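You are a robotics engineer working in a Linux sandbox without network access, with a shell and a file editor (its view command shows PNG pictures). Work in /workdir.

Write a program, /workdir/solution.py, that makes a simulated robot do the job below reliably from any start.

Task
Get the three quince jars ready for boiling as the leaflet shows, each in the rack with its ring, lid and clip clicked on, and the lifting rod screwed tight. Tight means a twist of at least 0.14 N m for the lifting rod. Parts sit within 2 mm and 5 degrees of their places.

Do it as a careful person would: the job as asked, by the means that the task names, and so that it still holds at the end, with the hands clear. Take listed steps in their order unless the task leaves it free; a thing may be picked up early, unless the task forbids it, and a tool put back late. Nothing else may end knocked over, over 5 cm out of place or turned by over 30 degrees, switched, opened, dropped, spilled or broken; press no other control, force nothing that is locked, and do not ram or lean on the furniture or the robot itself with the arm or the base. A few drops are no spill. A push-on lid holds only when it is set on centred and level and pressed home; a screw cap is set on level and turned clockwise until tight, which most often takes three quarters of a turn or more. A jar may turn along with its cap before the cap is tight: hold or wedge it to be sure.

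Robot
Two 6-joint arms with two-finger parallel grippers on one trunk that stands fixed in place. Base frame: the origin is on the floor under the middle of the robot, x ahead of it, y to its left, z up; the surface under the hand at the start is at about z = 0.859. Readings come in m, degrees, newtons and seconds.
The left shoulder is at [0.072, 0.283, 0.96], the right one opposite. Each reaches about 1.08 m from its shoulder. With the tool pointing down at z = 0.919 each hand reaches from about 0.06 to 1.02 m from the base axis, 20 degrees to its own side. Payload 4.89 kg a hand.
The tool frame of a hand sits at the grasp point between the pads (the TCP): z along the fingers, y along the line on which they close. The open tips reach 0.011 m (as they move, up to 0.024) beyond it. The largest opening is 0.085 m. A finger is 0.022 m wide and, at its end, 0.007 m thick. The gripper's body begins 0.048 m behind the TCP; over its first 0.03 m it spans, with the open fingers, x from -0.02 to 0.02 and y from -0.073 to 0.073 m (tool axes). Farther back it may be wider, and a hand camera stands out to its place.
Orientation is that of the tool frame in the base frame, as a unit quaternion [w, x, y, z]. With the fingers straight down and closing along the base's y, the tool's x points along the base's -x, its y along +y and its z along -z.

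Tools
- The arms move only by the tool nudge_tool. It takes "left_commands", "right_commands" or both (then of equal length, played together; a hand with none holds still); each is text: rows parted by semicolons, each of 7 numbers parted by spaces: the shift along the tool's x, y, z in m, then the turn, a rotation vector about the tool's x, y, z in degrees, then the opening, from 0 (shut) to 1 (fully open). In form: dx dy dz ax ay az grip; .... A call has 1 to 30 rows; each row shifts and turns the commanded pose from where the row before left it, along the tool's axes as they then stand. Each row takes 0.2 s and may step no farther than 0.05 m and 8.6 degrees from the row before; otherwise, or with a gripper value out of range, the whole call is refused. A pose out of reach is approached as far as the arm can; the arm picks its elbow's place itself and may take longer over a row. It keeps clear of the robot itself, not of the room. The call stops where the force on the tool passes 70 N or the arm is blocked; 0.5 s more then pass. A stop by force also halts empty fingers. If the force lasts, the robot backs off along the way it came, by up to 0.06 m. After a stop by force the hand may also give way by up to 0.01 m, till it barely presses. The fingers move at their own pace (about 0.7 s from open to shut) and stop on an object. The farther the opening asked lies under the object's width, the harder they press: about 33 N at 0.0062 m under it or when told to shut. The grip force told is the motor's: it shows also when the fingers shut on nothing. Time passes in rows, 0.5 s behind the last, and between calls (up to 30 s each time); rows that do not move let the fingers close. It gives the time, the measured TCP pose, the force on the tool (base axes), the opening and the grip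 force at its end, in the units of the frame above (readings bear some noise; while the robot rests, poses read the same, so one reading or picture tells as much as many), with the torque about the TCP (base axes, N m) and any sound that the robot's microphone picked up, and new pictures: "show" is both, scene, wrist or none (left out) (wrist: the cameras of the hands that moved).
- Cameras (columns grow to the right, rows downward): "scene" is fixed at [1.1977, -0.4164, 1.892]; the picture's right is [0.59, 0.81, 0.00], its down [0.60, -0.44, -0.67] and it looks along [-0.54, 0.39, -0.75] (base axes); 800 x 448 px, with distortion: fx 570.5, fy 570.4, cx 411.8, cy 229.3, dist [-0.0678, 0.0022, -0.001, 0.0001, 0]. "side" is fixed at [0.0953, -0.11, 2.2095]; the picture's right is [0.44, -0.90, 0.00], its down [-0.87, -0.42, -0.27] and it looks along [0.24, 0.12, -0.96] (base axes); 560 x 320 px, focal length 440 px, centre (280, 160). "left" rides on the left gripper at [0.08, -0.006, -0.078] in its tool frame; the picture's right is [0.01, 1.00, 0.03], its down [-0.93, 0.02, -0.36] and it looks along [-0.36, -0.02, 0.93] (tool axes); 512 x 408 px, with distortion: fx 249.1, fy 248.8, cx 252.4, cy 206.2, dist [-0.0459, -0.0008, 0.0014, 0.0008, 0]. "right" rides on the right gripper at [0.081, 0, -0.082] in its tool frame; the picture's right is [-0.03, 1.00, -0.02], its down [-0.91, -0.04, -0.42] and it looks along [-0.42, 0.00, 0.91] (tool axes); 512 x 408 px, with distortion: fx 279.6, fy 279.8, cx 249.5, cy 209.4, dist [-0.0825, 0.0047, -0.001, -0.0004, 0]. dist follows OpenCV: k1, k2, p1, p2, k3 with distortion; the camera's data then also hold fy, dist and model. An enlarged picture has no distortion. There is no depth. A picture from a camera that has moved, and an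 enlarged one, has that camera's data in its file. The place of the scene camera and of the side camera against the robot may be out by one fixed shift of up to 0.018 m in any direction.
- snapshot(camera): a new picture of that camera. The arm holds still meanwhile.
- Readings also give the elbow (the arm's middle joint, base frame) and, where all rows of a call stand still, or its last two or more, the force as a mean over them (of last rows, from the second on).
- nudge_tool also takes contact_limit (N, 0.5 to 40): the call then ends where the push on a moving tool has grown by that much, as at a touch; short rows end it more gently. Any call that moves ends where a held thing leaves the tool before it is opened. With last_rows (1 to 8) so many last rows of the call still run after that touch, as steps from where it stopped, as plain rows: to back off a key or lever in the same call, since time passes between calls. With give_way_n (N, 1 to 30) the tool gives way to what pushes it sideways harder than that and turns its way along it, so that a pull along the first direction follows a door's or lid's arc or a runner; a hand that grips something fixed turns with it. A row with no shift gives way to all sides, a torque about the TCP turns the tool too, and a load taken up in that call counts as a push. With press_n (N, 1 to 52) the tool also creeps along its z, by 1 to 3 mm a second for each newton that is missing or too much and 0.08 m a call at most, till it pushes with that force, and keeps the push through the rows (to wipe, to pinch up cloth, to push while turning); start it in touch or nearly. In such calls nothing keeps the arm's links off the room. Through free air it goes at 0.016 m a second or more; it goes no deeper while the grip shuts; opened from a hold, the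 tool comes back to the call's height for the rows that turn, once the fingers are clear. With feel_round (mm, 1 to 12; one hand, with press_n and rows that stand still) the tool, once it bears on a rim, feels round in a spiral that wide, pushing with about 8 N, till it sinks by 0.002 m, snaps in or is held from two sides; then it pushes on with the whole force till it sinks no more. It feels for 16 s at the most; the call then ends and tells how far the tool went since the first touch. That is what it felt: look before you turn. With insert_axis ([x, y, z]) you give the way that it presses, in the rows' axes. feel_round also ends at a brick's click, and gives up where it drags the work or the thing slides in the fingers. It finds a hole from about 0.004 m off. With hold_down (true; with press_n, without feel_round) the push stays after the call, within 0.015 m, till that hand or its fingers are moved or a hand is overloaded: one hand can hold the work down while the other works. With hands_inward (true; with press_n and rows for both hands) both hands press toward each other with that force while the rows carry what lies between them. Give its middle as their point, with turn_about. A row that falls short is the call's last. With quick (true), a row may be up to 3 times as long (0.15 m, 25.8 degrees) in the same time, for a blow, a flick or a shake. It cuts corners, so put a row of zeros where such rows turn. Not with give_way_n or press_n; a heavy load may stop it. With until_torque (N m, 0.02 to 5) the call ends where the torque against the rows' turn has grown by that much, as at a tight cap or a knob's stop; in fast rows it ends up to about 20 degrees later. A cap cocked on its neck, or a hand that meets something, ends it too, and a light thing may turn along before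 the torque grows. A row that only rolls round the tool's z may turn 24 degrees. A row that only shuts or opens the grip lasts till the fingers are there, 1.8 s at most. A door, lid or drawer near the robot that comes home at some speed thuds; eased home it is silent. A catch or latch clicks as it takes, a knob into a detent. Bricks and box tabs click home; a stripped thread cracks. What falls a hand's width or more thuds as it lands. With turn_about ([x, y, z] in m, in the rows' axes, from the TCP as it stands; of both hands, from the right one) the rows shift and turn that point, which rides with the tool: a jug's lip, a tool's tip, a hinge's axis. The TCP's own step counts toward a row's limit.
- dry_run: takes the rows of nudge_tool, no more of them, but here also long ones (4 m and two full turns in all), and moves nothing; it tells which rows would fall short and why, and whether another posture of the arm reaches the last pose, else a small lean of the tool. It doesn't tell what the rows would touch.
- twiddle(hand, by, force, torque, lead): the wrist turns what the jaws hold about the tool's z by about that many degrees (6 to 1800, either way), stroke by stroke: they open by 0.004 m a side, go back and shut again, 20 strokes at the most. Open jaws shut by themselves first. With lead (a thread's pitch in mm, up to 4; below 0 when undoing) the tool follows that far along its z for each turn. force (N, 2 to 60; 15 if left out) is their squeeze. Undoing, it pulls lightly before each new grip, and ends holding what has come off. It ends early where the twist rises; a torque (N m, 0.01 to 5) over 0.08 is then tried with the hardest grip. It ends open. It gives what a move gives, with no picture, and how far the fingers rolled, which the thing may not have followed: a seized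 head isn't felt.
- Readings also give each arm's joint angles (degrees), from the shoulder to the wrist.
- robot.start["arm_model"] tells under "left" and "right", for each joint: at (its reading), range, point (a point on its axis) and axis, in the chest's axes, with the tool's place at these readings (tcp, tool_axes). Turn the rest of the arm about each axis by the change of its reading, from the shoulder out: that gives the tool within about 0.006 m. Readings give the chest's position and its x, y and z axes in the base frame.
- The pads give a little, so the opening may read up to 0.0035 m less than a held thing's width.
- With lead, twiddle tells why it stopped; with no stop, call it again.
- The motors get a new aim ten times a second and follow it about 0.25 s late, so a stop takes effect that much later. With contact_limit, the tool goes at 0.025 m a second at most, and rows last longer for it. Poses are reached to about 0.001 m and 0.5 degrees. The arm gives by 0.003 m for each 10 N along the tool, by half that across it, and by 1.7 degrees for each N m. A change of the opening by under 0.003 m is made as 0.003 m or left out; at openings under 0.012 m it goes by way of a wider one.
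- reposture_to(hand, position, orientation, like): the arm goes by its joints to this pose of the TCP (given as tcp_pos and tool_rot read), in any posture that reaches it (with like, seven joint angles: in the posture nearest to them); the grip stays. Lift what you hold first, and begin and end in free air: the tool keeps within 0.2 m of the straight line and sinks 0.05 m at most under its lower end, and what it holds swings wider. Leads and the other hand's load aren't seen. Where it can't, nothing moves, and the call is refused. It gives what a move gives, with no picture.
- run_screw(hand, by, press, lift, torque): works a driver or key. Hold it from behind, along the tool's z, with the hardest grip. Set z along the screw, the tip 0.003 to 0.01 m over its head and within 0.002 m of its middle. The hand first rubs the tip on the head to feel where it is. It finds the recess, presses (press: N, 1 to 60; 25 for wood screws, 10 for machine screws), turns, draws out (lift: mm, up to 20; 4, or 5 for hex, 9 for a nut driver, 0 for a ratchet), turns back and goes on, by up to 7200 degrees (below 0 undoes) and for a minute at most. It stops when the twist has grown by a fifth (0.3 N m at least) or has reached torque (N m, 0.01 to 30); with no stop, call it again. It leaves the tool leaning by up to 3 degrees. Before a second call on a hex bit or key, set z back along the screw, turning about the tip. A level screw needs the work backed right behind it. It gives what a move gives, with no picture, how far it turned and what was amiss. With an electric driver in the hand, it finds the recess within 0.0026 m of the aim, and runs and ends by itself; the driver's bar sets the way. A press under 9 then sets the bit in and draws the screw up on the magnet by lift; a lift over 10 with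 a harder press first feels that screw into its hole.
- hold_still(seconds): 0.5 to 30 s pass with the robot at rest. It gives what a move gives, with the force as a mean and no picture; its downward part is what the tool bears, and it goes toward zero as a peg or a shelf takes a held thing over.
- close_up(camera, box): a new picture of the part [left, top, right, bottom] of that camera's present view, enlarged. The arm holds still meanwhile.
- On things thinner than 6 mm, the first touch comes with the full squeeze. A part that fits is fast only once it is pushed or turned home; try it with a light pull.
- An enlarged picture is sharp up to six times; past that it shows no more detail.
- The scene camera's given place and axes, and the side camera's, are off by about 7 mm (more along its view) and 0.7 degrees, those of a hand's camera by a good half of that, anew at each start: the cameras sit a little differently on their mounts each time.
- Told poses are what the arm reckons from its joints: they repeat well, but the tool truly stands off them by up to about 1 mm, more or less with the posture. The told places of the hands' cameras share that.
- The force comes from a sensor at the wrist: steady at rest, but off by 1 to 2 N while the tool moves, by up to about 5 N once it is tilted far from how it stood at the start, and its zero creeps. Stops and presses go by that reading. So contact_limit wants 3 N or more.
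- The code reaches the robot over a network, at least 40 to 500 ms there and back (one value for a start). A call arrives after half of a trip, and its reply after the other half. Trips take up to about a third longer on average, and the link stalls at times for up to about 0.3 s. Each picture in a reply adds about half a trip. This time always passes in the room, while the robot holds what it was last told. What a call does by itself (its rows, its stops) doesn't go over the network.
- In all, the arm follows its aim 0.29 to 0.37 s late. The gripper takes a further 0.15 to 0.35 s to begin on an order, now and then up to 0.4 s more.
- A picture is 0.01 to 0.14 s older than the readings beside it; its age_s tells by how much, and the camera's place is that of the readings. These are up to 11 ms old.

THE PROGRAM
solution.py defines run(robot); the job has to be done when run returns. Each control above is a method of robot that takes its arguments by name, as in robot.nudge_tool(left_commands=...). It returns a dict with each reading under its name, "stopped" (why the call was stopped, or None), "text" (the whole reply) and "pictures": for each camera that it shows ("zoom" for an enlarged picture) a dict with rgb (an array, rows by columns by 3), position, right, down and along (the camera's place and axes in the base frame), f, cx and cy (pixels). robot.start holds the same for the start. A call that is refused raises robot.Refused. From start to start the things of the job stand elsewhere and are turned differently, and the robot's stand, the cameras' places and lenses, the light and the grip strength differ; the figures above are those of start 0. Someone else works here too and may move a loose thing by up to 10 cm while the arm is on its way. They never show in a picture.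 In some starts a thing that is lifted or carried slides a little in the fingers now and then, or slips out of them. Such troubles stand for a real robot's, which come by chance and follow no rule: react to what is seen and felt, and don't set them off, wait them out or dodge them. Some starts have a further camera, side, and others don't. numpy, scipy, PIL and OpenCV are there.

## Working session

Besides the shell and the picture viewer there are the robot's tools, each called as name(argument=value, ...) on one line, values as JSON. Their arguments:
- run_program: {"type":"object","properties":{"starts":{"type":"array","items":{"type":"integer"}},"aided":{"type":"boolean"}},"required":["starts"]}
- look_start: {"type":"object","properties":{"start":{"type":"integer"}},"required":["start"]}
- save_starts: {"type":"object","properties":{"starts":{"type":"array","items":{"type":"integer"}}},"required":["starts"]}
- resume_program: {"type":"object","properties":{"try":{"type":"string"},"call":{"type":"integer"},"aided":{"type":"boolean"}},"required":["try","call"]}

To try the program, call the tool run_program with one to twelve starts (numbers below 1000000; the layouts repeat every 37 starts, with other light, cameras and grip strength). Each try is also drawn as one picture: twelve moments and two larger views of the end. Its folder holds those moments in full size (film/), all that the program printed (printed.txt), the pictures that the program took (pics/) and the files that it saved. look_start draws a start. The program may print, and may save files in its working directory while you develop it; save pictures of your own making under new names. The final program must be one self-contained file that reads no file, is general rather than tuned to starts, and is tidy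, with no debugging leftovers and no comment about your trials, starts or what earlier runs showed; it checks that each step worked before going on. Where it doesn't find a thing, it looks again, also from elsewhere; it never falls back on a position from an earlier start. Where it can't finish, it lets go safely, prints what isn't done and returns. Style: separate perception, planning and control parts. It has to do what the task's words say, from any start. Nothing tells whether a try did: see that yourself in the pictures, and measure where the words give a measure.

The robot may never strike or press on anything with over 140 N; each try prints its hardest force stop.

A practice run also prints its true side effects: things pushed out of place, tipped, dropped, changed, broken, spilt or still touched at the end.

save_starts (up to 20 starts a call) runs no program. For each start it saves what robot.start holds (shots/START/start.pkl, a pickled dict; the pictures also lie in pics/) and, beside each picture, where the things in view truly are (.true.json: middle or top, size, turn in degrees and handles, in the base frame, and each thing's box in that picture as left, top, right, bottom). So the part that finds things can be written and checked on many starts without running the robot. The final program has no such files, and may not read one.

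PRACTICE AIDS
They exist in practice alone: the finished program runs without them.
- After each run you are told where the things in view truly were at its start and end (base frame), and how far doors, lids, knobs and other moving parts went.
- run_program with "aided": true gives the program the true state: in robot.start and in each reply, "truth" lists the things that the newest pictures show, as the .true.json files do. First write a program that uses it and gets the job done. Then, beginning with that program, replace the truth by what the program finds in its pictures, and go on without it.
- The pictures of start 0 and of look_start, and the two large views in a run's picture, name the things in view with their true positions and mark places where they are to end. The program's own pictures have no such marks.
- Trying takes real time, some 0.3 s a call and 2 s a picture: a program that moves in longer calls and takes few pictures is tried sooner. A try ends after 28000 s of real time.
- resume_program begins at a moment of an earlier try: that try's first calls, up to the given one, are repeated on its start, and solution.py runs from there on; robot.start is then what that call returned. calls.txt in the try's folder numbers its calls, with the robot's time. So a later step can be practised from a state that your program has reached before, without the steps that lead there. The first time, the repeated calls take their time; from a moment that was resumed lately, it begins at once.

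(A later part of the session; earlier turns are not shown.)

```bash
cd /workdir && wc -l dev/src/*.py && cat dev/build.sh
```

```text
  109 dev/src/a_geometry.py
  255 dev/src/b_shapes.py
  131 dev/src/c_view.py
  154 dev/src/d_rack.py
  235 dev/src/e_fit.py
   51 dev/src/h_arm.py
  167 dev/src/i_plan.py
  214 dev/src/k_hand.py
  244 dev/src/m_lookout.py
  314 dev/src/n_job.py
 1874 total
#!/bin/bash
# build.sh [exp file]: without argument builds the final program
cd /workdir
if [ -z "$1" ]; then cat dev/src/*.py > solution.py; else cat dev/src/*.py dev/rec.py "$@" > solution.py; fi
python3 -c "import ast;ast.parse(open('/workdir/solution.py').read())"
```

```bash
cd /workdir && cat dev/src/a_geometry.py dev/src/b_shapes.py
```

```text
import itertools
import re
from dataclasses import dataclass
from functools import cached_property

import cv2
import numpy as np
from scipy import ndimage
from scipy.optimize import least_squares
from scipy.spatial import cKDTree
from scipy.spatial.transform import Rotation

# ======================================================================================
# Geometry: poses are 4 x 4 matrices, lengths are in metres and angles in degrees
# ======================================================================================

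MM = 1e-3
EX, EY, EZ = np.eye(3)
DOWN = np.diag([-1.0, 1.0, -1.0])


def unit(v):
    v = np.asarray(v, float)
    return v / np.maximum(np.linalg.norm(v, axis=-1, keepdims=True), 1e-12)


def norm(v):
    return np.linalg.norm(v, axis=-1)


def rot(axis, degrees):
    return cv2.Rodrigues(unit(axis) * np.radians(degrees))[0]


def rotvec(R):
    return Rotation.from_matrix(R).as_rotvec(degrees=True)


def pose(R=None, p=(0.0, 0.0, 0.0)):
    T = np.eye(4)
    if R is not None:
        T[:3, :3] = R
    T[:3, 3] = p
    return T


def small_pose(x):
    """The pose for a shift x[:3] and a rotation vector x[3:] in radians."""
    return pose(cv2.Rodrigues(np.array(x[3:6], float))[0], x[:3])


def inverse(T):
    return pose(T[:3, :3].T, -T[:3, :3].T @ T[:3, 3])


def apply(T, points):
    return np.asarray(points, float) @ T[:3, :3].T + T[:3, 3]


def shifted(T, by):
    return pose(T[:3, :3], T[:3, 3] + by)


def turned(T, R, about):
    return pose(R @ T[:3, :3], about + R @ (T[:3, 3] - about))


def backed(T, by):
    """The pose drawn back along its own z axis."""
    return shifted(T, -by * T[:3, 2])


def apart(a, b, points):
    """How far the points move at most between two poses."""
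    return norm(apply(a, points) - apply(b, points)).max()


def axes(z, x=None, y=None):
    """The rotation with this z axis whose x (or y) axis is nearest to the one given."""
    z = unit(z)
    if y is not None:
        x = np.cross(y, z)
    elif x is None:
        x = EX if abs(z[0]) < 0.9 else EY
    y = unit(np.cross(z, x))
    return np.column_stack([np.cross(y, z), y, z])


def heading(v):
    return np.degrees(np.arctan2(v[1], v[0]))


def direction(degrees):
    a = np.radians(degrees)
    return np.stack([np.cos(a), np.sin(a), 0 * a], -1)


def angle_between(a, b):
    return np.degrees(np.arccos(np.clip(unit(a) @ unit(b), -1, 1)))


def wrap(degrees, period=360.0):
    return (degrees + period / 2) % period - period / 2


def circle(radius, z=0.0, n=48):
    return direction(np.arange(n) * 360.0 / n) * radius + EZ * z


# ======================================================================================
# Shapes: the gripper, and the parts at full scale (a set's scale is measured on its rack)
# ======================================================================================

NOMINAL_TABLE = 0.859
FULL_OPENING = 0.085
BOARD_HEIGHT = 12 * MM
PLATE_HEIGHT = 8 * MM
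COLLAR_HEIGHT = 15 * MM
HOLE_PITCH = 12 * MM
RACK_HOLES = np.array([(i, j, 0) for i in range(-7, 8) for j in range(-7, 8)
                       if 1 < i * i + j * j <= 50]) * HOLE_PITCH
SEATS = direction(np.array([90.0, 210.0, 330.0])) * 55.8 * MM


def tip_reach(width):
    """How far the finger tips lie beyond the TCP at this opening."""
    return np.sqrt(0.05749 ** 2 - (width / 2 - 0.0055) ** 2) - 0.0333


def gripper_boxes(width):
    """Boxes (low and high corner) that cover the hand; the last two are camera and wrist."""
    gap, tip = width / 2 / MM, tip_reach(width) / MM
    finger = [(11, gap, gap + 7.5, tip), (11, gap, gap + 13, tip - 4),
              (14, gap, gap + 22, tip - 30), (20, gap - 8, gap + 32, tip - 40),
              (20, gap - 20, max(gap + 32, 48), tip - 55)]
    boxes = [[(-x, a, -300), (x, b, z)] for x, inner, outer, z in finger
             for a, b in ((inner, outer), (-outer, -inner))]
    boxes += [[(a, -y, -300), (b, y, z)] for a, b, y, z in
              [(-20, 20, 66, -50), (-57, 38, 43, -78), (0, 104, 20, -78), (-60, 60, 60, -190)]]
    return np.array(boxes) * MM


def box_cloud(boxes):
    """Points spread over the boxes, the closer together the nearer the finger tips."""
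    shares = np.array(list(itertools.product((0, 0.5, 1), (0, 0.5, 1), 1 - np.linspace(0, 1, 7) ** 2)))
    return (boxes[:, None, 0] + shares * (boxes[:, None, 1] - boxes[:, None, 0])).reshape(-1, 3)


def clearance(T, boxes, points, ample=0.04):
    """The signed distance between the points and the boxes at pose T, up to an ample one."""
    points = apply(inverse(T), points)
    points = points[((points > boxes[:, 0].min(0) - ample) & (points < boxes[:, 1].max(0) + ample)).all(1)]
    out = np.maximum(boxes[:, None, 0] - points, points - boxes[:, None, 1])
    return (norm(np.maximum(out, 0)) + np.minimum(out.max(-1), 0)).min(initial=ample)


def walk(corners, spacing):
    """Evenly spaced points along a chain of straight pieces, and its direction at them."""
    pieces = np.diff(corners, axis=0)
    ends = np.cumsum(norm(pieces))
    count = max(int(ends[-1] / spacing), 1)
    along = (np.arange(count) + 0.5) * ends[-1] / count
    piece = np.searchsorted(ends, along)
    return corners[piece + 1] - unit(pieces[piece]) * (ends[piece] - along)[:, None], unit(pieces[piece])


class Turned:
    """A solid of revolution about z. `profile` is its outer line and `rims` are the circles that
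    show on it, both as (radius, z); `inner_rims` show through its glass."""

    round = True

    def __init__(self, scale, profile, rims, inner_rims=()):
        self.profile = np.array(profile) * MM * scale
        self.flank, self.slope = walk(self.profile, 2.5 * MM)
        circles = [circle(r * MM * scale, z * MM * scale, int(1.6 * r) + 6)
                   for r, z in (*rims, *inner_rims)]
        self.points = np.vstack(circles)
        self.clear = np.arange(len(self.points)) >= sum(map(len, circles[:len(rims)]))
        self.cloud = np.vstack([circle(r, z, int(1.5 * r / MM) + 4) for r, z in (*self.profile, *self.flank)])
        self.middle = EZ * self.profile[-1, 1] / 2

    def outline(self, eye):
        """The points and directions of the edges that show from there."""
        (r, z), (dr, dz) = self.flank.T, self.slope.T
        cosine = (r + dr / np.maximum(dz, 1e-6) * (eye[2] - z)) / max(norm(eye[:2]), 1e-6)
        shows = np.abs(cosine) < 0.97
        spread = np.degrees(np.arccos(cosine[shows]))
        outward = direction(heading(eye) + np.r_[spread, -spread])
        r, z, dr, dz = (np.tile(v[shows], 2)[:, None] for v in (r, z, dr, dz))
        points = np.vstack([self.points, outward * r + EZ * z])
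        tangents = np.vstack([unit(np.cross(EZ, self.points)), outward * dr + EZ * dz])
        way = points + unit(eye - points) * np.geomspace(2 * MM, 0.14, 20)[:, None, None]
        wall = np.interp(way[..., 2], self.profile[:, 1], self.profile[:, 0], 0, 0)
        shows = (norm(way[..., :2]) > wall - 0.4 * MM).all(0)
        shows[:len(self.clear)] |= self.clear
        return points[shows], tangents[shows]


class Extruded:
    """A flat figure drawn out between two heights, then turned by R. Its `loops` run with the
    material on their left. Unless it is `shiny`, only its silhouette shows."""

    round = False

    def __init__(self, scale, loops, heights, R=np.eye(3), shiny=False):
        loops = [np.c_[loop, np.zeros(len(loop))] * MM * scale for loop in loops]
        self.heights, self.R, self.shiny = np.array(heights) * MM * scale, R, shiny
        self.starts = np.vstack(loops)
        self.sides = np.vstack([np.roll(loop, -1, 0) - loop for loop in loops])
        before = np.vstack([loop - np.roll(loop, 1, 0) for loop in loops])
        sharp = (unit(before) * unit(self.sides)).sum(1) < 0.8
        line, along = (np.vstack(v) for v in
                       zip(*(walk(np.vstack([loop, loop[0]]), 2.5 * MM) for loop in loops)))
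        groups = [(line + EZ * z, along, np.cross(along, EZ)) for z in self.heights]
        outward = unit(np.cross(unit(before) + unit(self.sides), EZ))[sharp]
        for z in np.arange(self.heights[0] + 3.5 * MM, self.heights[1] - MM, 4.5 * MM):
            groups.append((self.starts[sharp] + EZ * z, 0 * outward + EZ, outward))
        self.points, self.tangents, self.outward = (np.vstack(v) for v in zip(*groups))
        self.cloud = self.points @ R.T
        self.middle = (self.cloud.min(0) + self.cloud.max(0)) / 2

    def outline(self, eye):
        """The points and directions of the edges that show from there."""
        def cross(a, b):
            return a[..., 0] * b[..., 1] - a[..., 1] * b[..., 0]

        sight = (eye @ self.R - self.points)[:, None]
        offset = self.starts - (self.points + self.outward * 0.02 * MM)[:, None]
        slant = cross(sight, self.sides) + 1e-15
        way, share = cross(offset, self.sides) / slant, cross(offset, sight) / slant
        z = self.points[:, 2:] + way * sight[..., 2]
        shows = ~((way > 0) & (share >= 0) & (share <= 1)
                  & (z > self.heights[0]) & (z < self.heights[1])).any(1)
        if not self.shiny:
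            near_face = (self.points[:, 2] - self.heights.mean()) * sight[:, 0, 2] > 0
            shows &= ~near_face | ((self.outward * sight[:, 0]).sum(1) < 0)
        return self.cloud[shows], self.tangents[shows] @ self.R.T


@dataclass
class Grip:
    """A way to hold a part. T is the TCP in the part's frame, and `gaps` are the rooms that may
    be left between each pad and the part on the way in, the best first."""

    T: np.ndarray
    width: float
    cost: float
    placing: bool
    gaps: np.ndarray


@dataclass(eq=False)
class Part:
    """A kind of part. It lies about as one of `rests`. Its `swatch` points differ from their
    surroundings by one unit of `tint`, which weighs logarithmic red, green and blue. Fitted,
    its origin is `seat` over the rack's plate, and from `entry` higher it is clear to move.
    It looks the same again after a turn by `period`."""

    name: str
    shape: object
    rests: list
    grips: list
    seat: float
    entry: float
    swatch: np.ndarray = None
    tint: tuple = None
    period: float = 1.0

    @property
    def radius(self):
        return norm(self.shape.cloud - self.shape.middle).max()

    def middle(self, T):
        return apply(T, self.shape.middle)


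def grips(scale, centre, closing, approach, width, depth, cost=0.0, placing=False, gaps=(8, 5, 2.5)):
    """The two grips that close on the centre with the finger tips `depth` beyond it (in mm)."""
    width *= MM * scale
    place = (centre + approach * depth) * MM * scale - approach * tip_reach(width)
    return [Grip(pose(axes(approach, y=side * closing), place), width, cost, placing,
                 np.array(gaps) * MM) for side in (1, -1)]


def round_grips(scale, z, lean, width, depth, cost=0.0, placing=False):
    """Grips all round a turned part, coming in at `lean` from its top."""
    return [grip for closing in direction(np.arange(0, 360 if lean else 180, 15))
            for grip in grips(scale, EZ * z, closing, rot(closing, lean) @ -EZ, width, depth, cost,
                              placing)]


def spun(turns, step, span=360):
    return [rot(EZ, yaw) @ R for R in turns for yaw in range(0, span, step)]


def jar(scale):
    shape = Turned(scale, [(25, 0), (27, 2), (27, 50), (24.5, 54.5), (27, 58), (27, 63.5), (21, 63.6),
                           (21, 71.5), (20, 73)], [(27, 63.5), (26.3, 1)], [(18, 69)])
    holds = (round_grips(scale, 50, 0, 54, 8, placing=True)
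             + round_grips(scale, 50, 20, 54, 8, 1, placing=True)
             + round_grips(scale, 14, 150, 54, 8, 1))
    for lean in (70, 90, 110):
        holds += round_grips(scale, 20, lean, 54, 9, 1)
    return Part("jar", shape, [np.eye(3)] + spun([rot(EY, 15)], 45) + spun([rot(EY, 90)], 10), holds,
                0.0, 17 * MM, np.vstack([circle(0.012, z, 8) for z in (0.02, 0.035, 0.05)]), (-5, 10, -5))


def ring(scale):
    rim = direction(np.linspace(12, 348, 37))[:, :2] * 27
    tab = [(36.5, -4.9), (38.5, -3), (38.5, 3), (36.5, 4.9)]
    shape = Extruded(scale, [np.vstack([rim, tab]), circle(21.3, n=36)[::-1, :2]], (0, 3), rot(EZ, 90))
    holds = [grips(scale, EY * (29 + 11 / scale), direction(turn + twist), -EZ, 11, 0,
                   cost + abs(twist) / 4, placing=True, gaps=(2.2 + abs(twist) / 8,))[0]
             for turn, cost in ((180, 0), (0, 3)) for twist in (0, -4, 4, -8, 8)]
    return Part("ring", shape, spun([np.eye(3)] + spun([rot(EY, 22)], 60), 15), holds,
                63.6 * MM * scale, 11 * MM, circle(0.024, 0.003, 24) * scale, (2.5, -2.5, 0), 360)


def lid(scale):
    shape = Turned(scale, [(27, 0), (27, 12.4), (25.5, 14)], [(27, 0)], [(26.8, 12.5), (21.7, 8.2)])
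    holds = [grip for lean, depth, cost in ((0, 4, 0), (0, 1, 0.8), (14, 2, 1))
             for grip in round_grips(scale, 7, lean, 54, depth, cost, placing=True)]
    return Part("lid", shape, [np.eye(3)] + spun([rot(EY, 18)], 45), holds, 66.6 * MM * scale, 8 * MM,
                np.vstack([circle(r, 0.01, 12) for r in (0.01, 0.017)]), (-4, 8, -4))


def clip(scale):
    half = np.array([(31, -28.5), (26.5, -25.2), (29.2, -21.8), (29.2, -2.5), (27, 0), (15, 0),
                     (11, 11.2)])
    line = np.vstack([half, half[::-1] * [-1, 1]])
    outward = unit(np.diff(line, axis=0))[:, ::-1] * [1, -1]
    mitre = np.vstack([outward[0], outward]) + np.vstack([outward, outward[-1]])
    mitre /= (mitre ** 2).sum(1, keepdims=True)
    shape = Extruded(scale, [np.vstack([line + mitre, (line - mitre)[::-1]])], (-6, 6), rot(EX, 90), True)
    holds = [grip for lean in (0, -14, 14, -28, 28)
             for grip in grips(scale, EZ * 11, EY, rot(EY, lean) @ -EZ, 12, 8 - abs(lean) / 9,
                               abs(lean) / 14, placing=True, gaps=(7, 4))]
    for side, depth in itertools.product((EY, -EY), (4.5, 2, -0.5)):
        shallow = (4.5 - depth) / 4
        for lean in (-20, 0, 20):
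            holds += grips(scale, EZ * -11, EX, rot(EX, lean) @ side, 62.6, depth, 1 + shallow + abs(lean) / 40)
        for x in (-28.6, 28.6):
            holds += grips(scale, EX * x - EZ * 19, EX, side, 5.3, depth, 2.5 + shallow, gaps=(6, 3))
    for lean in (-148, -130, 130, 148):
        holds += grips(scale, EZ * -24, EX, rot(EX, lean) @ -EZ, 62.6, 8, 2)
    on_side = rot(EX, 90)
    rests = (spun([on_side] + [rot(direction(a), 18) @ on_side for a in range(0, 360, 90)], 10)
             + spun([np.eye(3), rot(EX, 180)], 10, 180)
             + spun([rot(EX, 50), rot(EX, 140), rot(EY, 25), rot(EY, 150)], 15))
    return Part("clip", shape, rests, holds, 81.2 * MM * scale, 31 * MM, period=180)


def rod(scale):
    shape = Turned(scale, [(7.5, 0), (7.5, 14), (5, 19), (5, 112), (10.6, 112.1), (9.3, 120.5),
                           (14, 121), (16, 124), (16, 140.5), (14.6, 143.3), (11, 145)],
                   [(7.5, 0), (5, 112), (12.5, 144.5)])
    holds = round_grips(scale, 133, 0, 32, 8, placing=True)
    for z, lean, depth in itertools.product((34, 50, 66, 82, 96), (70, 90, 110), (7, 4, 2)):
        holds += round_grips(scale, z, lean, 10, depth, 1 + abs(z - 70) / 40 + (7 - depth) / 5)
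    return Part("rod", shape, [np.eye(3)] + spun([rot(EY, t) for t in (74, 80, 86, 92, 98)], 4), holds,
                11.5 * MM * scale, 13 * MM, circle(0.008, 0.133, 12) * scale, (-1, -1, -1))
```

```bash
cd /workdir && cat dev/src/c_view.py dev/src/d_rack.py dev/src/e_fit.py
```

```text
# ======================================================================================
# Perception: pictures, and the points in space that several of them agree on
# ======================================================================================

FAINT_EDGE = 0.035


class View:
    """A picture without distortion. `fix` corrects the camera pose that the robot tells, and
    `blockers` are the poses and boxes of the hands."""

    def __init__(self, picture, fix=np.eye(4), blockers=()):
        self.rgb = np.ascontiguousarray(picture["rgb"])
        frame = np.column_stack([picture["right"], picture["down"], picture["along"]])
        self.told = pose(Rotation.from_matrix(frame).as_matrix(), picture["position"])
        self.T = self.told @ fix
        self.f = np.array([picture["f"], picture.get("fy", picture["f"])], float)
        self.centre = np.array([picture["cx"], picture["cy"]], float) - 0.5
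        self.size = np.array(self.rgb.shape[1::-1])
        self.blockers = blockers

    @property
    def eye(self):
        return self.T[:3, 3]

    def project(self, points, T=None):
        q = apply(inverse(self.T if T is None else T), points)
        return q[..., :2] / np.maximum(q[..., 2:], 1e-4) * self.f + self.centre

    def rays(self, pixels):
        """The steps from the eye through the pixels, each to a depth of one."""
        return ((pixels - self.centre) / self.f) @ self.T[:3, :2].T + self.T[:3, 2]

    def on_plane(self, pixels, z):
        rays = self.rays(pixels)
        return self.eye + rays * ((z - self.eye[2]) / np.minimum(rays[..., 2], -1e-3))[..., None]

    def inside(self, pixels, margin=1):
        return ((pixels >= margin) & (pixels <= self.size - 1 - margin)).all(-1)

    def pixel_size(self, point):
        """The length that one pixel covers at this point."""
        return max((point - self.eye) @ self.T[:3, 2], 0.02) / self.f[0]

    def warp(self, image, origin, column_step, row_step, size):
        """The image as it shows on a flat grid in space."""
        K = np.array([[self.f[0], 0, self.centre[0]], [0, self.f[1], self.centre[1]], [0, 0, 1]])
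        H = K @ self.T[:3, :3].T @ np.column_stack([column_step, row_step, origin - self.eye])
        return cv2.warpPerspective(image, H, tuple(int(n) for n in size),
                                   flags=cv2.INTER_LINEAR | cv2.WARP_INVERSE_MAP)

    def hidden(self, points, margin=1.5 * MM):
        """Which of the points lie behind a hand."""
        hidden = np.zeros(len(points), bool)
        for T, boxes in self.blockers:
            eye = apply(inverse(T), self.eye)
            sight = apply(inverse(T), points) - eye + 1e-9
            for low, high in boxes:
                a, b = (low - margin - eye) / sight, (high + margin - eye) / sight
                enter, leave = np.minimum(a, b).max(1), np.maximum(a, b).min(1)
                hidden |= (enter < leave) & (enter < 1) & (leave > 0)
        return hidden

    @cached_property
    def free(self):
        """Mask of the pixels that show no hand."""
        u, v = np.meshgrid(*(np.linspace(0, n - 1, 64) for n in self.size))
        free = ~self.hidden(self.eye + self.rays(np.c_[u.ravel(), v.ravel()]))
        free = cv2.erode(free.reshape(u.shape).astype(np.uint8), np.ones((2, 2)))
        return cv2.resize(free, tuple(self.size), interpolation=cv2.INTER_NEAREST)

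    def levels(self, blur):
        """Logarithmic brightness, in which contrast does not depend on the light."""
        return np.log(cv2.GaussianBlur(self.rgb.astype(np.float32), (0, 0), blur) + 20)

    @cached_property
    def edges(self):
        return edge_field(self.rgb, 0.8)


def edge_field(rgb, blur):
    """Squared colour contrast at each pixel, as a vector at twice the angle of its normal."""
    smooth = cv2.GaussianBlur(rgb.astype(np.float32), (0, 0), blur)
    faint = (cv2.blur(smooth, (15, 15)) + 20) * (32 * FAINT_EDGE)
    gx, gy = cv2.Scharr(smooth, -1, 1, 0) / faint, cv2.Scharr(smooth, -1, 0, 1) / faint
    return cv2.merge([cv2.transform(v, np.ones((1, 3))) for v in (gx * gx - gy * gy, 2 * gx * gy)])


def sample(image, pixels):
    """The image at a two-dimensional array of places."""
    return cv2.remap(image, pixels.astype(np.float32), None, cv2.INTER_LINEAR)


def stereo_points(view, others, near, far):
    """The edges in a view, placed in space where two neighbouring views agree on their depth."""
    def texture(v):
        return (v.levels(1.2) - v.levels(5.0)) * v.free[..., None]

    def window(a, b):
        return cv2.blur(cv2.transform(a * b, np.ones((1, 3))), (5, 5))

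    own = np.ascontiguousarray(texture(view)[::2, ::2])
    shades = np.clip((view.levels(1.2)[::2, ::2] - 3) * 95, 0, 255).astype(np.uint8)
    edge = (cv2.Canny(shades, 14, 26) > 0) & (cv2.erode(view.free, np.ones((9, 9)))[::2, ::2] > 0)
    baseline = max(norm(v.eye - view.eye) for v in others)
    nearness = np.arange(-0.05, 1 / near, 1.5 / (view.f[0] * baseline))
    corner, right, below = view.rays(np.array([[0, 0], [2, 0], [0, 2]]))
    match = np.ones((len(nearness), edge.sum()), np.float32)
    own_energy = window(own, own)[edge]
    for other in others:
        theirs = texture(other)
        for i, k in enumerate(nearness):
            seen = other.warp(theirs, view.eye + corner / k, (right - corner) / k,
                              (below - corner) / k, edge.shape[::-1])
            energy = window(seen, seen)[edge]
            scale = 0.5 * np.sqrt(np.abs(own_energy * energy)) + 0.25 * (own_energy + energy)
            match[i] = np.minimum(match[i], window(own, seen)[edge] / (scale + 5e-5))
    column = np.arange(match.shape[1])
    best = np.clip(match.argmax(0), 1, len(nearness) - 2)
    before, peak, after = (match[best + i, column] for i in (-1, 0, 1))
    rival = np.where(np.abs(np.arange(len(nearness))[:, None] - best) > 4, match, -1).max(0)
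    sure = (peak > 0.7) & (1 - rival > 2.0 * (1 - peak)) & (peak >= np.maximum(before, after))
    between = 0.5 * (after - before) / np.maximum(2 * peak - before - after, 1e-6)
    depth = 1 / np.interp(best + between, np.arange(len(nearness)), nearness)
    sure &= (depth > 0) & (depth < far)
    pixels = np.argwhere(edge)[:, ::-1] * 2
    company = np.c_[pixels / 2, (best + between) * 2][sure]
    crowded = cKDTree(company).query_ball_point(company, 6, return_length=True) >= 7
    return (view.eye + view.rays(pixels) * depth[:, None])[sure][crowded]


# ======================================================================================
# Perception: the rack, whose grid of holes also calibrates the hand cameras
# ======================================================================================

@dataclass
class Rack:
    """T lies in the middle of the plate's top face; `filled` lists the seats with a jar."""

    T: np.ndarray
    scale: float
    filled: tuple = ()

    @property
    def centre(self):
        return self.T[:3, 3]

    @property
    def table(self):
        return self.T[2, 3] - PLATE_HEIGHT * self.scale

    def sight_gaps(self, eye):
        """How far the line of sight to each hole stays from the collars and jars."""
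        sight = apply(inverse(self.T), eye) / self.scale - RACK_HOLES
        heights = np.r_[np.linspace(0, COLLAR_HEIGHT, 5), np.linspace(25, 80, 6) * MM]
        through = RACK_HOLES[:, :2] + sight[:, :2] / sight[:, 2:] * heights[:, None, None]
        reach = norm(through[:, :, None] - SEATS[:, :2])
        collars = np.abs(reach[:5] - 29.3 * MM).min((0, 2)) - 1.7 * MM
        return np.minimum(collars, reach[..., list(self.filled)].min((0, 2), initial=1) - 27 * MM)


def dark_dots(view, radius_px):
    """Centres of the round dark spots of about this radius."""
    level = np.log(view.rgb.astype(np.float32).mean(2) + 12)
    r = cv2.GaussianBlur(level, (0, 0), radius_px) - cv2.GaussianBlur(level, (0, 0), radius_px / 2)
    peak = (r == cv2.dilate(r, np.ones((5, 5)))) & (r > 0.06)
    y, x = np.array(np.nonzero(peak[2:-2, 2:-2])) + 2
    gx, gy = (r[y, x + 1] - r[y, x - 1]) / 2, (r[y + 1, x] - r[y - 1, x]) / 2
    xx, yy = r[y, x + 1] + r[y, x - 1] - 2 * r[y, x], r[y + 1, x] + r[y - 1, x] - 2 * r[y, x]
    xy = (r[y + 1, x + 1] + r[y - 1, x - 1] - r[y + 1, x - 1] - r[y - 1, x + 1]) / 4
    det = np.maximum(xx * yy - xy * xy, 1e-12)
    centres = np.c_[x - (yy * gx - xy * gy) / det, y - (xx * gy - xy * gx) / det]
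    return centres[det > 0.17 * (xx + yy) ** 2]


def lattice_members(points, pitch):
    """Indices of the biggest patch of points that have square-grid neighbours."""
    gap, near = cKDTree(points).query(points, 5)
    step = points[near[:, 1:]] - points[:, None]
    good = np.abs(gap[:, 1:] / pitch - 1) < 0.16
    square = np.abs((np.exp(4j * np.arctan2(step[..., 1], step[..., 0])) * good).sum(1))
    members = np.nonzero(square > 1.9)[0]
    if len(members) < 12:
        return members
    patches = cKDTree(points[members]).query_ball_point(points[members], 8 * pitch)
    return members[max(patches, key=len)]


def spot_rack(view, z, filled=()):
    """The rack as it appears in one view if its plate is at height z, or None."""
    pixel = view.pixel_size(view.on_plane(view.size / 2, z))
    dots = dark_dots(view, max(2.4 * MM / pixel, 1.5))
    if len(dots) < 25:
        return None
    points = view.on_plane(dots, z)[:, :2]
    patch = points[lattice_members(points, 0.965 * HOLE_PITCH)]
    if len(patch) < 20:
        return None
    middle = patch.mean(0)
    turns, pitches = np.meshgrid(np.arange(0, 90, 0.5), np.arange(0.82, 1.12, 0.005) * HOLE_PITCH)
    waves = [np.exp(2j * np.pi * (direction(turns + a)[..., :2] / pitches[..., None])
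                    @ (patch - middle).T).mean(-1) for a in (0, 90)]
    best = np.unravel_index(np.argmax(np.abs(waves[0]) + np.abs(waves[1])), turns.shape)
    turn, pitch = turns[best], pitches[best]
    frame = rot(EZ, turn)[:2, :2]
    origin = middle + frame @ [np.angle(w[best]) for w in waves] * pitch / (2 * np.pi)
    grid = (points - origin) @ frame / pitch
    grid = grid[(norm(grid - np.round(grid)) < 0.2) & (np.abs(grid).max(1) < 15)]
    seen = np.zeros((32, 32), bool)
    seen[tuple(np.round(grid).astype(int).T)] = True
    ranked = [(10, None), (10, None)]
    for i, j, quarter in itertools.product(range(-5, 6), range(-5, 6), range(4)):
        cells = (RACK_HOLES / HOLE_PITCH @ rot(EZ, 90 * quarter).T)[:, :2] + [i, j]
        found = seen[tuple(np.round(cells).astype(int).T)]
        T = pose(rot(EZ, turn + 90 * quarter), [*(origin + frame @ [i, j] * pitch), z])
        if found.sum() > 0.5 * len(patch):
            rack = Rack(T, pitch / HOLE_PITCH, filled)
            gaps = rack.sight_gaps(view.eye)
            ranked.append(((found & (gaps > -0.5 * MM)).sum() - (~found & (gaps > 2 * MM)).sum(), rack))
    ranked.sort(key=lambda entry: -entry[0])
    return ranked[0][1] if ranked[0][0] > ranked[1][0] + 7 else None


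def match_holes(view, rack):
    """Pairs the holes of a rack that stands about there with the spots in the picture."""
    holes = RACK_HOLES[rack.sight_gaps(view.eye) > 2 * MM]
    pixel = view.pixel_size(rack.centre)
    dots = dark_dots(view, max(2.4 * MM / pixel, 1.5))
    if len(dots) < 8:
        return holes[:0], dots[:0]
    expected = view.project(apply(rack.T, holes * rack.scale))
    gap, nearest = cKDTree(dots).query(expected)
    keep = gap < 4.5 * MM / pixel
    for limit in (2.0, 1.0, 0.6):
        if keep.sum() < 8:
            return holes[:0], dots[:0]
        basis = np.c_[expected, np.ones(len(expected))]
        trend = np.linalg.lstsq(basis[keep], dots[nearest[keep]], rcond=None)[0]
        gap, nearest = cKDTree(dots).query(basis @ trend)
        keep = gap < limit * MM / pixel
    return holes[keep], dots[nearest[keep]]


def fit_rack(views, guesses, rack, calibrating):
    """Fits the level rack to the holes in the views, and with it, when calibrating, its scale
    and the correction of the camera. Returns the rack, that correction and the views that fit."""
    sightings = [(view, *match_holes(view, guess)) for view, guess in zip(views, guesses) if guess]
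    sightings = [entry for entry in sightings if len(entry[1]) >= 8]
    if not sightings:
        return rack, np.eye(4), 0

    def unpack(x):
        x = np.r_[x, np.zeros(11 - len(x))]
        T = rack.T @ small_pose([*x[:3], 0, 0, x[3]])
        return Rack(T, rack.scale + x[4], rack.filled), small_pose(x[5:])

    def misses(x):
        fitted, fix = unpack(x)
        return [(view.project(apply(fitted.T, holes * fitted.scale), view.T @ fix) - dots)
                * view.pixel_size(rack.centre) / MM for view, holes, dots in sightings]

    x = least_squares(lambda x: np.r_[np.concatenate(misses(x)).ravel(), x[5:] / 0.03],
                      np.zeros(11 if calibrating else 4), loss="soft_l1", f_scale=0.3,
                      x_scale="jac").x
    return *unpack(x), sum(np.median(norm(miss)) < 1.0 for miss in misses(x))


def refit_rack(view, guess, known):
    """The rack of known size as this view has it near the guess, or None."""
    rack, _, fitting = fit_rack([view], [guess], Rack(guess.T, known.scale, known.filled), False)
    return rack if fitting else None


def calibrate(views, z):
    """The rack and the correction of the camera that took these views of it, or None."""
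    guesses = [spot_rack(view, z) for view in views]
    if sum(guess is not None for guess in guesses) < 3:
        return None
    rack, fix, _ = fit_rack(views, guesses, next(guess for guess in guesses if guess), True)
    for view in views:
        view.T = view.T @ fix
    rack, finer, fitting = fit_rack(views, [rack] * len(views), rack, True)
    return (rack, fix @ finer) if fitting >= max(len(views) - 1, 4) else None


# ======================================================================================
# Perception: finding the parts and fitting their outlines to the edges in the pictures
# ======================================================================================

def seen_outline(shape, T, view):
    """The edge points of a part that this view can show, and the directions across them."""
    points, tangents = shape.outline(apply(inverse(T), view.eye))
    points = apply(T, points)
    across = np.cross(unit(points - view.eye), tangents @ T[:3, :3].T)
    shows = (norm(across) > 0.25) & view.inside(view.project(points), 3)
    if shows.any() and not sample(view.free, view.project(points[shows])[None]).all():
        shows &= ~view.hidden(points)
    return points[shows], unit(across[shows])


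def edge_offsets(view, points, across, reach):
    """For each point, how far off the likeliest edge lies, and how distinct that is (0 to 1)."""
    pixel = view.pixel_size(points.mean(0))
    reach = np.hypot(reach, pixel)
    steps = np.arange(-int(2 * reach / pixel) - 2, int(2 * reach / pixel) + 3)
    pixels = view.project(points)
    normal = view.project(points + across * pixel) - pixels
    field = sample(view.edges, pixels[:, None] + normal[:, None] * steps[:, None])
    double = 2 * np.arctan2(normal[:, 1:], normal[:, :1])
    strength = np.sqrt(np.maximum(2 * (field[..., 0] * np.cos(double) + field[..., 1] * np.sin(double))
                                  - norm(field), 0))
    before, here, after = strength[:, :-2], strength[:, 1:-1], strength[:, 2:]
    offsets = (steps[1:-1] + 0.5 * (after - before) / np.maximum(2 * here - before - after, 1e-6)) * pixel
    peaks = here * (here >= before) * (here > after)
    best = np.arange(len(points)), (peaks / (peaks + 1.5) * np.exp(-0.5 * (offsets / reach) ** 2)).argmax(1)
    return offsets[best] * (peaks[best] > 0), peaks[best] ** 2 / (peaks[best] ** 2 + 1)


def agreement(shape, T, views):
    """The share of a part's outline that lies on edges in the views."""
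    total, count = 0.0, 15.0
    for view in views:
        points, across = seen_outline(shape, T, view)
        if len(points):
            offsets, distinct = edge_offsets(view, points, across, 0.4 * MM)
            slack = np.hypot(0.6 * MM, 1.1 * view.pixel_size(T[:3, 3]))
            total, count = total + distinct @ np.exp(-(offsets / slack) ** 4), count + len(points)
    return total / count


def fit_outline(shape, T, views, reach=3 * MM, freedom=np.eye(6)):
    """Moves a part until its outline lies on the edges within reach. The rows of `freedom`
    are the shifts and turns (base axes, about its middle) that it may make."""
    basis = freedom * [1, 1, 1, 30, 30, 30]
    for reach in np.geomspace(reach, 0.4 * MM, 4 + int(1.5 * reach / MM)):
        middle = apply(T, shape.middle)
        evidence = []
        for view in views:
            points, across = seen_outline(shape, T, view)
            if len(points):
                slack = np.hypot(0.6 * reach, 0.5 * view.pixel_size(middle))
                offsets, distinct = edge_offsets(view, points, across, reach)
                effect = np.c_[across, np.cross(points - middle, across)] @ basis.T
                evidence.append(np.c_[effect / slack, offsets / slack, distinct])
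        if not evidence:
            break
        evidence = np.vstack(evidence)
        effect, offsets, distinct = evidence[:, :-2], evidence[:, -2], evidence[:, -1]
        change = np.zeros(len(basis))
        for _ in range(4):
            weighted = effect.T * distinct / (1 + (offsets - effect @ change) ** 2)
            change = np.linalg.solve(weighted @ effect + np.eye(len(basis)) / (2 * reach) ** 2,
                                     weighted @ offsets)
        change = change @ basis
        if shape.round:
            change[3:] -= T[:3, 2] * (T[:3, 2] @ change[3:])
        T = shifted(small_pose(change) @ shifted(T, -middle), middle)
    return T


def best_fit(shape, T, views, reach=3 * MM):
    """Fits a part from several starts around T; returns the best (agreement, pose)."""
    def fitted(start, reach):
        result = fit_outline(shape, start, views, reach)
        if shape.round:
            result = pose(axes(result[:3, 2], x=T[:3, 0]), result[:3, 3])
        return agreement(shape, result, views), result

    best = max(fitted(T, reach), fitted(T, MM), key=lambda fit: fit[0])
    tilt = np.degrees(4.5 * MM / norm(shape.cloud - shape.middle).max())
    for _ in range(3):
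        middle = apply(best[1], shape.middle)
        sight = axes(views[0].eye - middle)
        starts = [shifted(best[1], sight[:, 2] * side * 4 * MM) for side in (1, -1)]
        starts += [turned(best[1], rot(sight @ way, tilt), middle) for way in (EX, EY, -EX, -EY)]
        rival = max((fitted(start, 1.2 * MM) for start in starts), key=lambda fit: fit[0])
        if rival[0] < best[0] + 0.005:
            break
        best = rival
    return best


def fit_held(shape, T, tool, views):
    """Fits a part that may have slid or swung between the pads; returns (agreement, pose)."""
    fits = []
    for x, z, swing in itertools.product((0, -7, 7), (0, -6, 6, 12, 18), (0, -8, 8, -17, 17, -28, 28)):
        start = turned(T, rot(tool[:3, 1], swing), apply(tool, EZ * 15 * MM))
        fitted = fit_outline(shape, shifted(start, tool[:3, :3] @ [x * MM, 0, z * MM]), views)
        fits.append((agreement(shape, fitted, views) - apart(T, fitted, shape.cloud), fitted))
    return best_fit(shape, max(fits, key=lambda fit: fit[0])[1], views)


def colour_match(part, T, views):
    """How far the part's own colour stands out from its surroundings there, from 0 to 1."""
    if part.tint is None:
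        return 1.0
    swatch, contrasts = apply(T, part.swatch), [0.0]
    for view in views:
        inner, outer = (np.median(np.log(sample(view.rgb, view.project(points)[None])[0] + 20.0) @ part.tint)
                        for points in (swatch, swatch.mean(0) + circle(0.042, n=24)))
        contrasts += [inner - outer] * 2
    return float(np.clip(np.median(contrasts), 0, 1))


def seated(part, place, views):
    """The pose of a part that sits level at about this place, or None if none does."""
    score, T = best_fit(part.shape, place, views)
    offset = part.middle(T) - part.middle(place)
    if (score < 0.45 or norm(offset[:2]) > 2.5 * MM or abs(offset[2]) > 2 * MM
            or angle_between(T[:3, 2], EZ) > 5 or colour_match(part, T, views) < 0.2):
        return None
    return fit_outline(part.shape, place, views, 2 * MM, np.eye(6)[:2])


class EdgeVolume:
    """For each cell of the space over the table and each of eight directions, how well the
    views agree that a level edge runs there."""

    CELL = 3 * MM
    LAYERS = 56
    RIM = 28

    def __init__(self, views, low, high, table):
        self.views = views
        self.origin = np.array([*low, table]) - self.CELL * np.array([self.RIM, self.RIM, 0])
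        size = 2 * (np.ceil((np.array(high) - low) / self.CELL).astype(int) + 2 * self.RIM)
        grain = self.CELL / 2
        plans = [self.plan_of(view, table, grain) for view in views]
        self.cells = np.zeros((8, self.LAYERS, size[1] // 2, size[0] // 2), np.uint8)
        for layer in range(self.LAYERS):
            total = np.zeros((size[1], size[0], 3), np.float32)
            for view, plan in zip(views, plans):
                shrink = 1 - layer * self.CELL / (view.eye[2] - table)
                corner = (view.eye - self.origin)[:2] / grain - shrink * (len(plan) // 2)
                a = np.clip(corner, 0, size - 1).astype(int)
                b = np.clip(corner + shrink * len(plan), a + 1, size).astype(int)
                total[a[1]:b[1], a[0]:b[0]] += cv2.warpAffine(
                    plan, np.c_[np.eye(2) * shrink, corner - a], tuple(b - a))
            x, y, count = cv2.split(total)
            x, y = x / (count + 0.5), y / (count + 0.5)
            for k, (c, s, _) in enumerate(direction(np.arange(8) * 45.0)):
                level = np.clip(8 * (c * x + s * y), 0, 6).astype(np.uint8)
                self.cells[k, layer] = cv2.dilate(level, np.ones((3, 3)))[::2, ::2]

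    @staticmethod
    def plan_of(view, table, grain):
        """The view's edges laid flat on the table around the point under the camera."""
        half = int(1.1 * (view.eye[2] - table) / grain)
        grid = (np.array([*(view.eye[:2] - half * grain), table]), EX * grain, EY * grain, [2 * half] * 2)
        blur = 0.4 * grain / view.pixel_size(view.on_plane(view.size / 2, table))
        field = edge_field(view.warp(cv2.GaussianBlur(view.rgb, (0, 0), blur), *grid), 0.5)
        valid = cv2.erode(view.warp(view.free, *grid), np.ones((5, 5))).astype(np.float32)
        return np.dstack([field * (valid / (norm(field) + 2))[..., None], valid])

    def matches(self, shape, R, highest):
        """The best places, as (score, pose), for a part turned by R whose lowest point lies
        at most so high over the table."""
        points, tangents = shape.outline(shape.middle + np.array([-0.05, 0.01, 0.3]) @ R)
        points, tangents = (points - shape.middle) @ R.T, tangents @ R.T
        turns = np.round((heading(tangents.T) + 90) / 22.5).astype(int) % 8
        level = np.abs(tangents[:, 2]) < 0.75
        weights = np.cumsum(level / np.sqrt(np.bincount(turns, level)[turns] + 4))
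        chosen = np.searchsorted(weights, (np.arange(42) + 0.5) / 42 * weights[-1])
        rise = -EZ * ((shape.cloud - shape.middle) @ R[2]).min()
        steps = np.round((points[chosen] + rise) / self.CELL).astype(int) + [self.RIM, self.RIM, 0]
        nz = min(int(highest / self.CELL) + 1, self.LAYERS - steps[:, 2].max())
        ny, nx = np.array(self.cells.shape[2:]) - 2 * self.RIM
        total = np.zeros((nz, ny, nx), np.uint8)
        for (x, y, z), k in zip(steps, turns[chosen]):
            total += self.cells[k, z:z + nz, y:y + ny, x:x + nx]
        best, found = total.max(0), []
        around = cv2.dilate(best, cv2.circle(np.zeros((11, 11), np.uint8), (5, 5), 5, 1))
        best = cv2.subtract(best, around // 2)
        for _ in range(8):
            _, score, _, (x, y) = cv2.minMaxLoc(best)
            place = self.origin + self.CELL * np.array([x + self.RIM, y + self.RIM, total[:, y, x].argmax()])
            found.append((score / 252, pose(R, place + rise - R @ shape.middle)))
            cv2.circle(best, (x, y), 8, 0, -1)
        return found

    def find(self, part, count, taken, highest=0.1):
        """So many likely poses of such parts, as (quality, pose) and the best first, leaving out
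        the `taken` places. Several may belong to the same part."""
        shape, tried, found = part.shape, [], []
        matches = [match for R in part.rests for match in self.matches(shape, R, highest)]
        for score, T in sorted(matches, key=lambda match: -match[0]):
            middle = part.middle(T)
            if len(tried) == count:
                break
            if (sum(norm(middle - other) < 0.025 for other in tried) < 6
                    and all(norm(middle - other) > 0.012 for other in taken)):
                tried.append(middle)
                views = [view for view in self.views if view.inside(view.project(middle), 20)
                         and sample(view.free, view.project(middle)[None, None]).all()]
                views = sorted(views, key=lambda view: norm(view.eye - middle))[:6]
                T = fit_outline(shape, T, views)
                quality = (score + agreement(shape, T, views)) * (0.5 + 0.5 * colour_match(part, T, views))
                if all(norm(part.middle(T) - other) > 0.012 for other in taken):
                    found.append((quality, T))
        return sorted(found, key=lambda entry: -entry[0])


def surroundings(views, part, T, table, scale):
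    """Points of what stands around a part, and of the board's face, from three views of it."""
    view, board = views[1], table + BOARD_HEIGHT * scale
    middle = apply(T, part.shape.middle)
    own = cKDTree(view.project(apply(T, part.shape.cloud)))

    def foreign(points, margin):
        return points[own.query(view.project(points))[0] * view.pixel_size(middle) > margin]

    points = foreign(stereo_points(view, views[::2], 0.11, 0.45), 5 * MM)
    points = points[(points[:, 2] > board + 4 * MM) & (norm(points - middle) < 0.2)]
    points = points[cKDTree(points).query_ball_point(points, 6 * MM, return_length=True) > 4]
    x, y = np.mgrid[-27:28, -27:28].reshape(2, -1) * 3 * MM
    face = foreign(np.c_[x + middle[0], y + middle[1], np.full(len(x), board)], 3 * MM)
    blue = [sample(v.levels(1.0), v.project(face)[None])[0] @ [-1, 0, 1] > -0.05 for v in views]
    return np.vstack([points, face[np.all(blue, 0)]])
```

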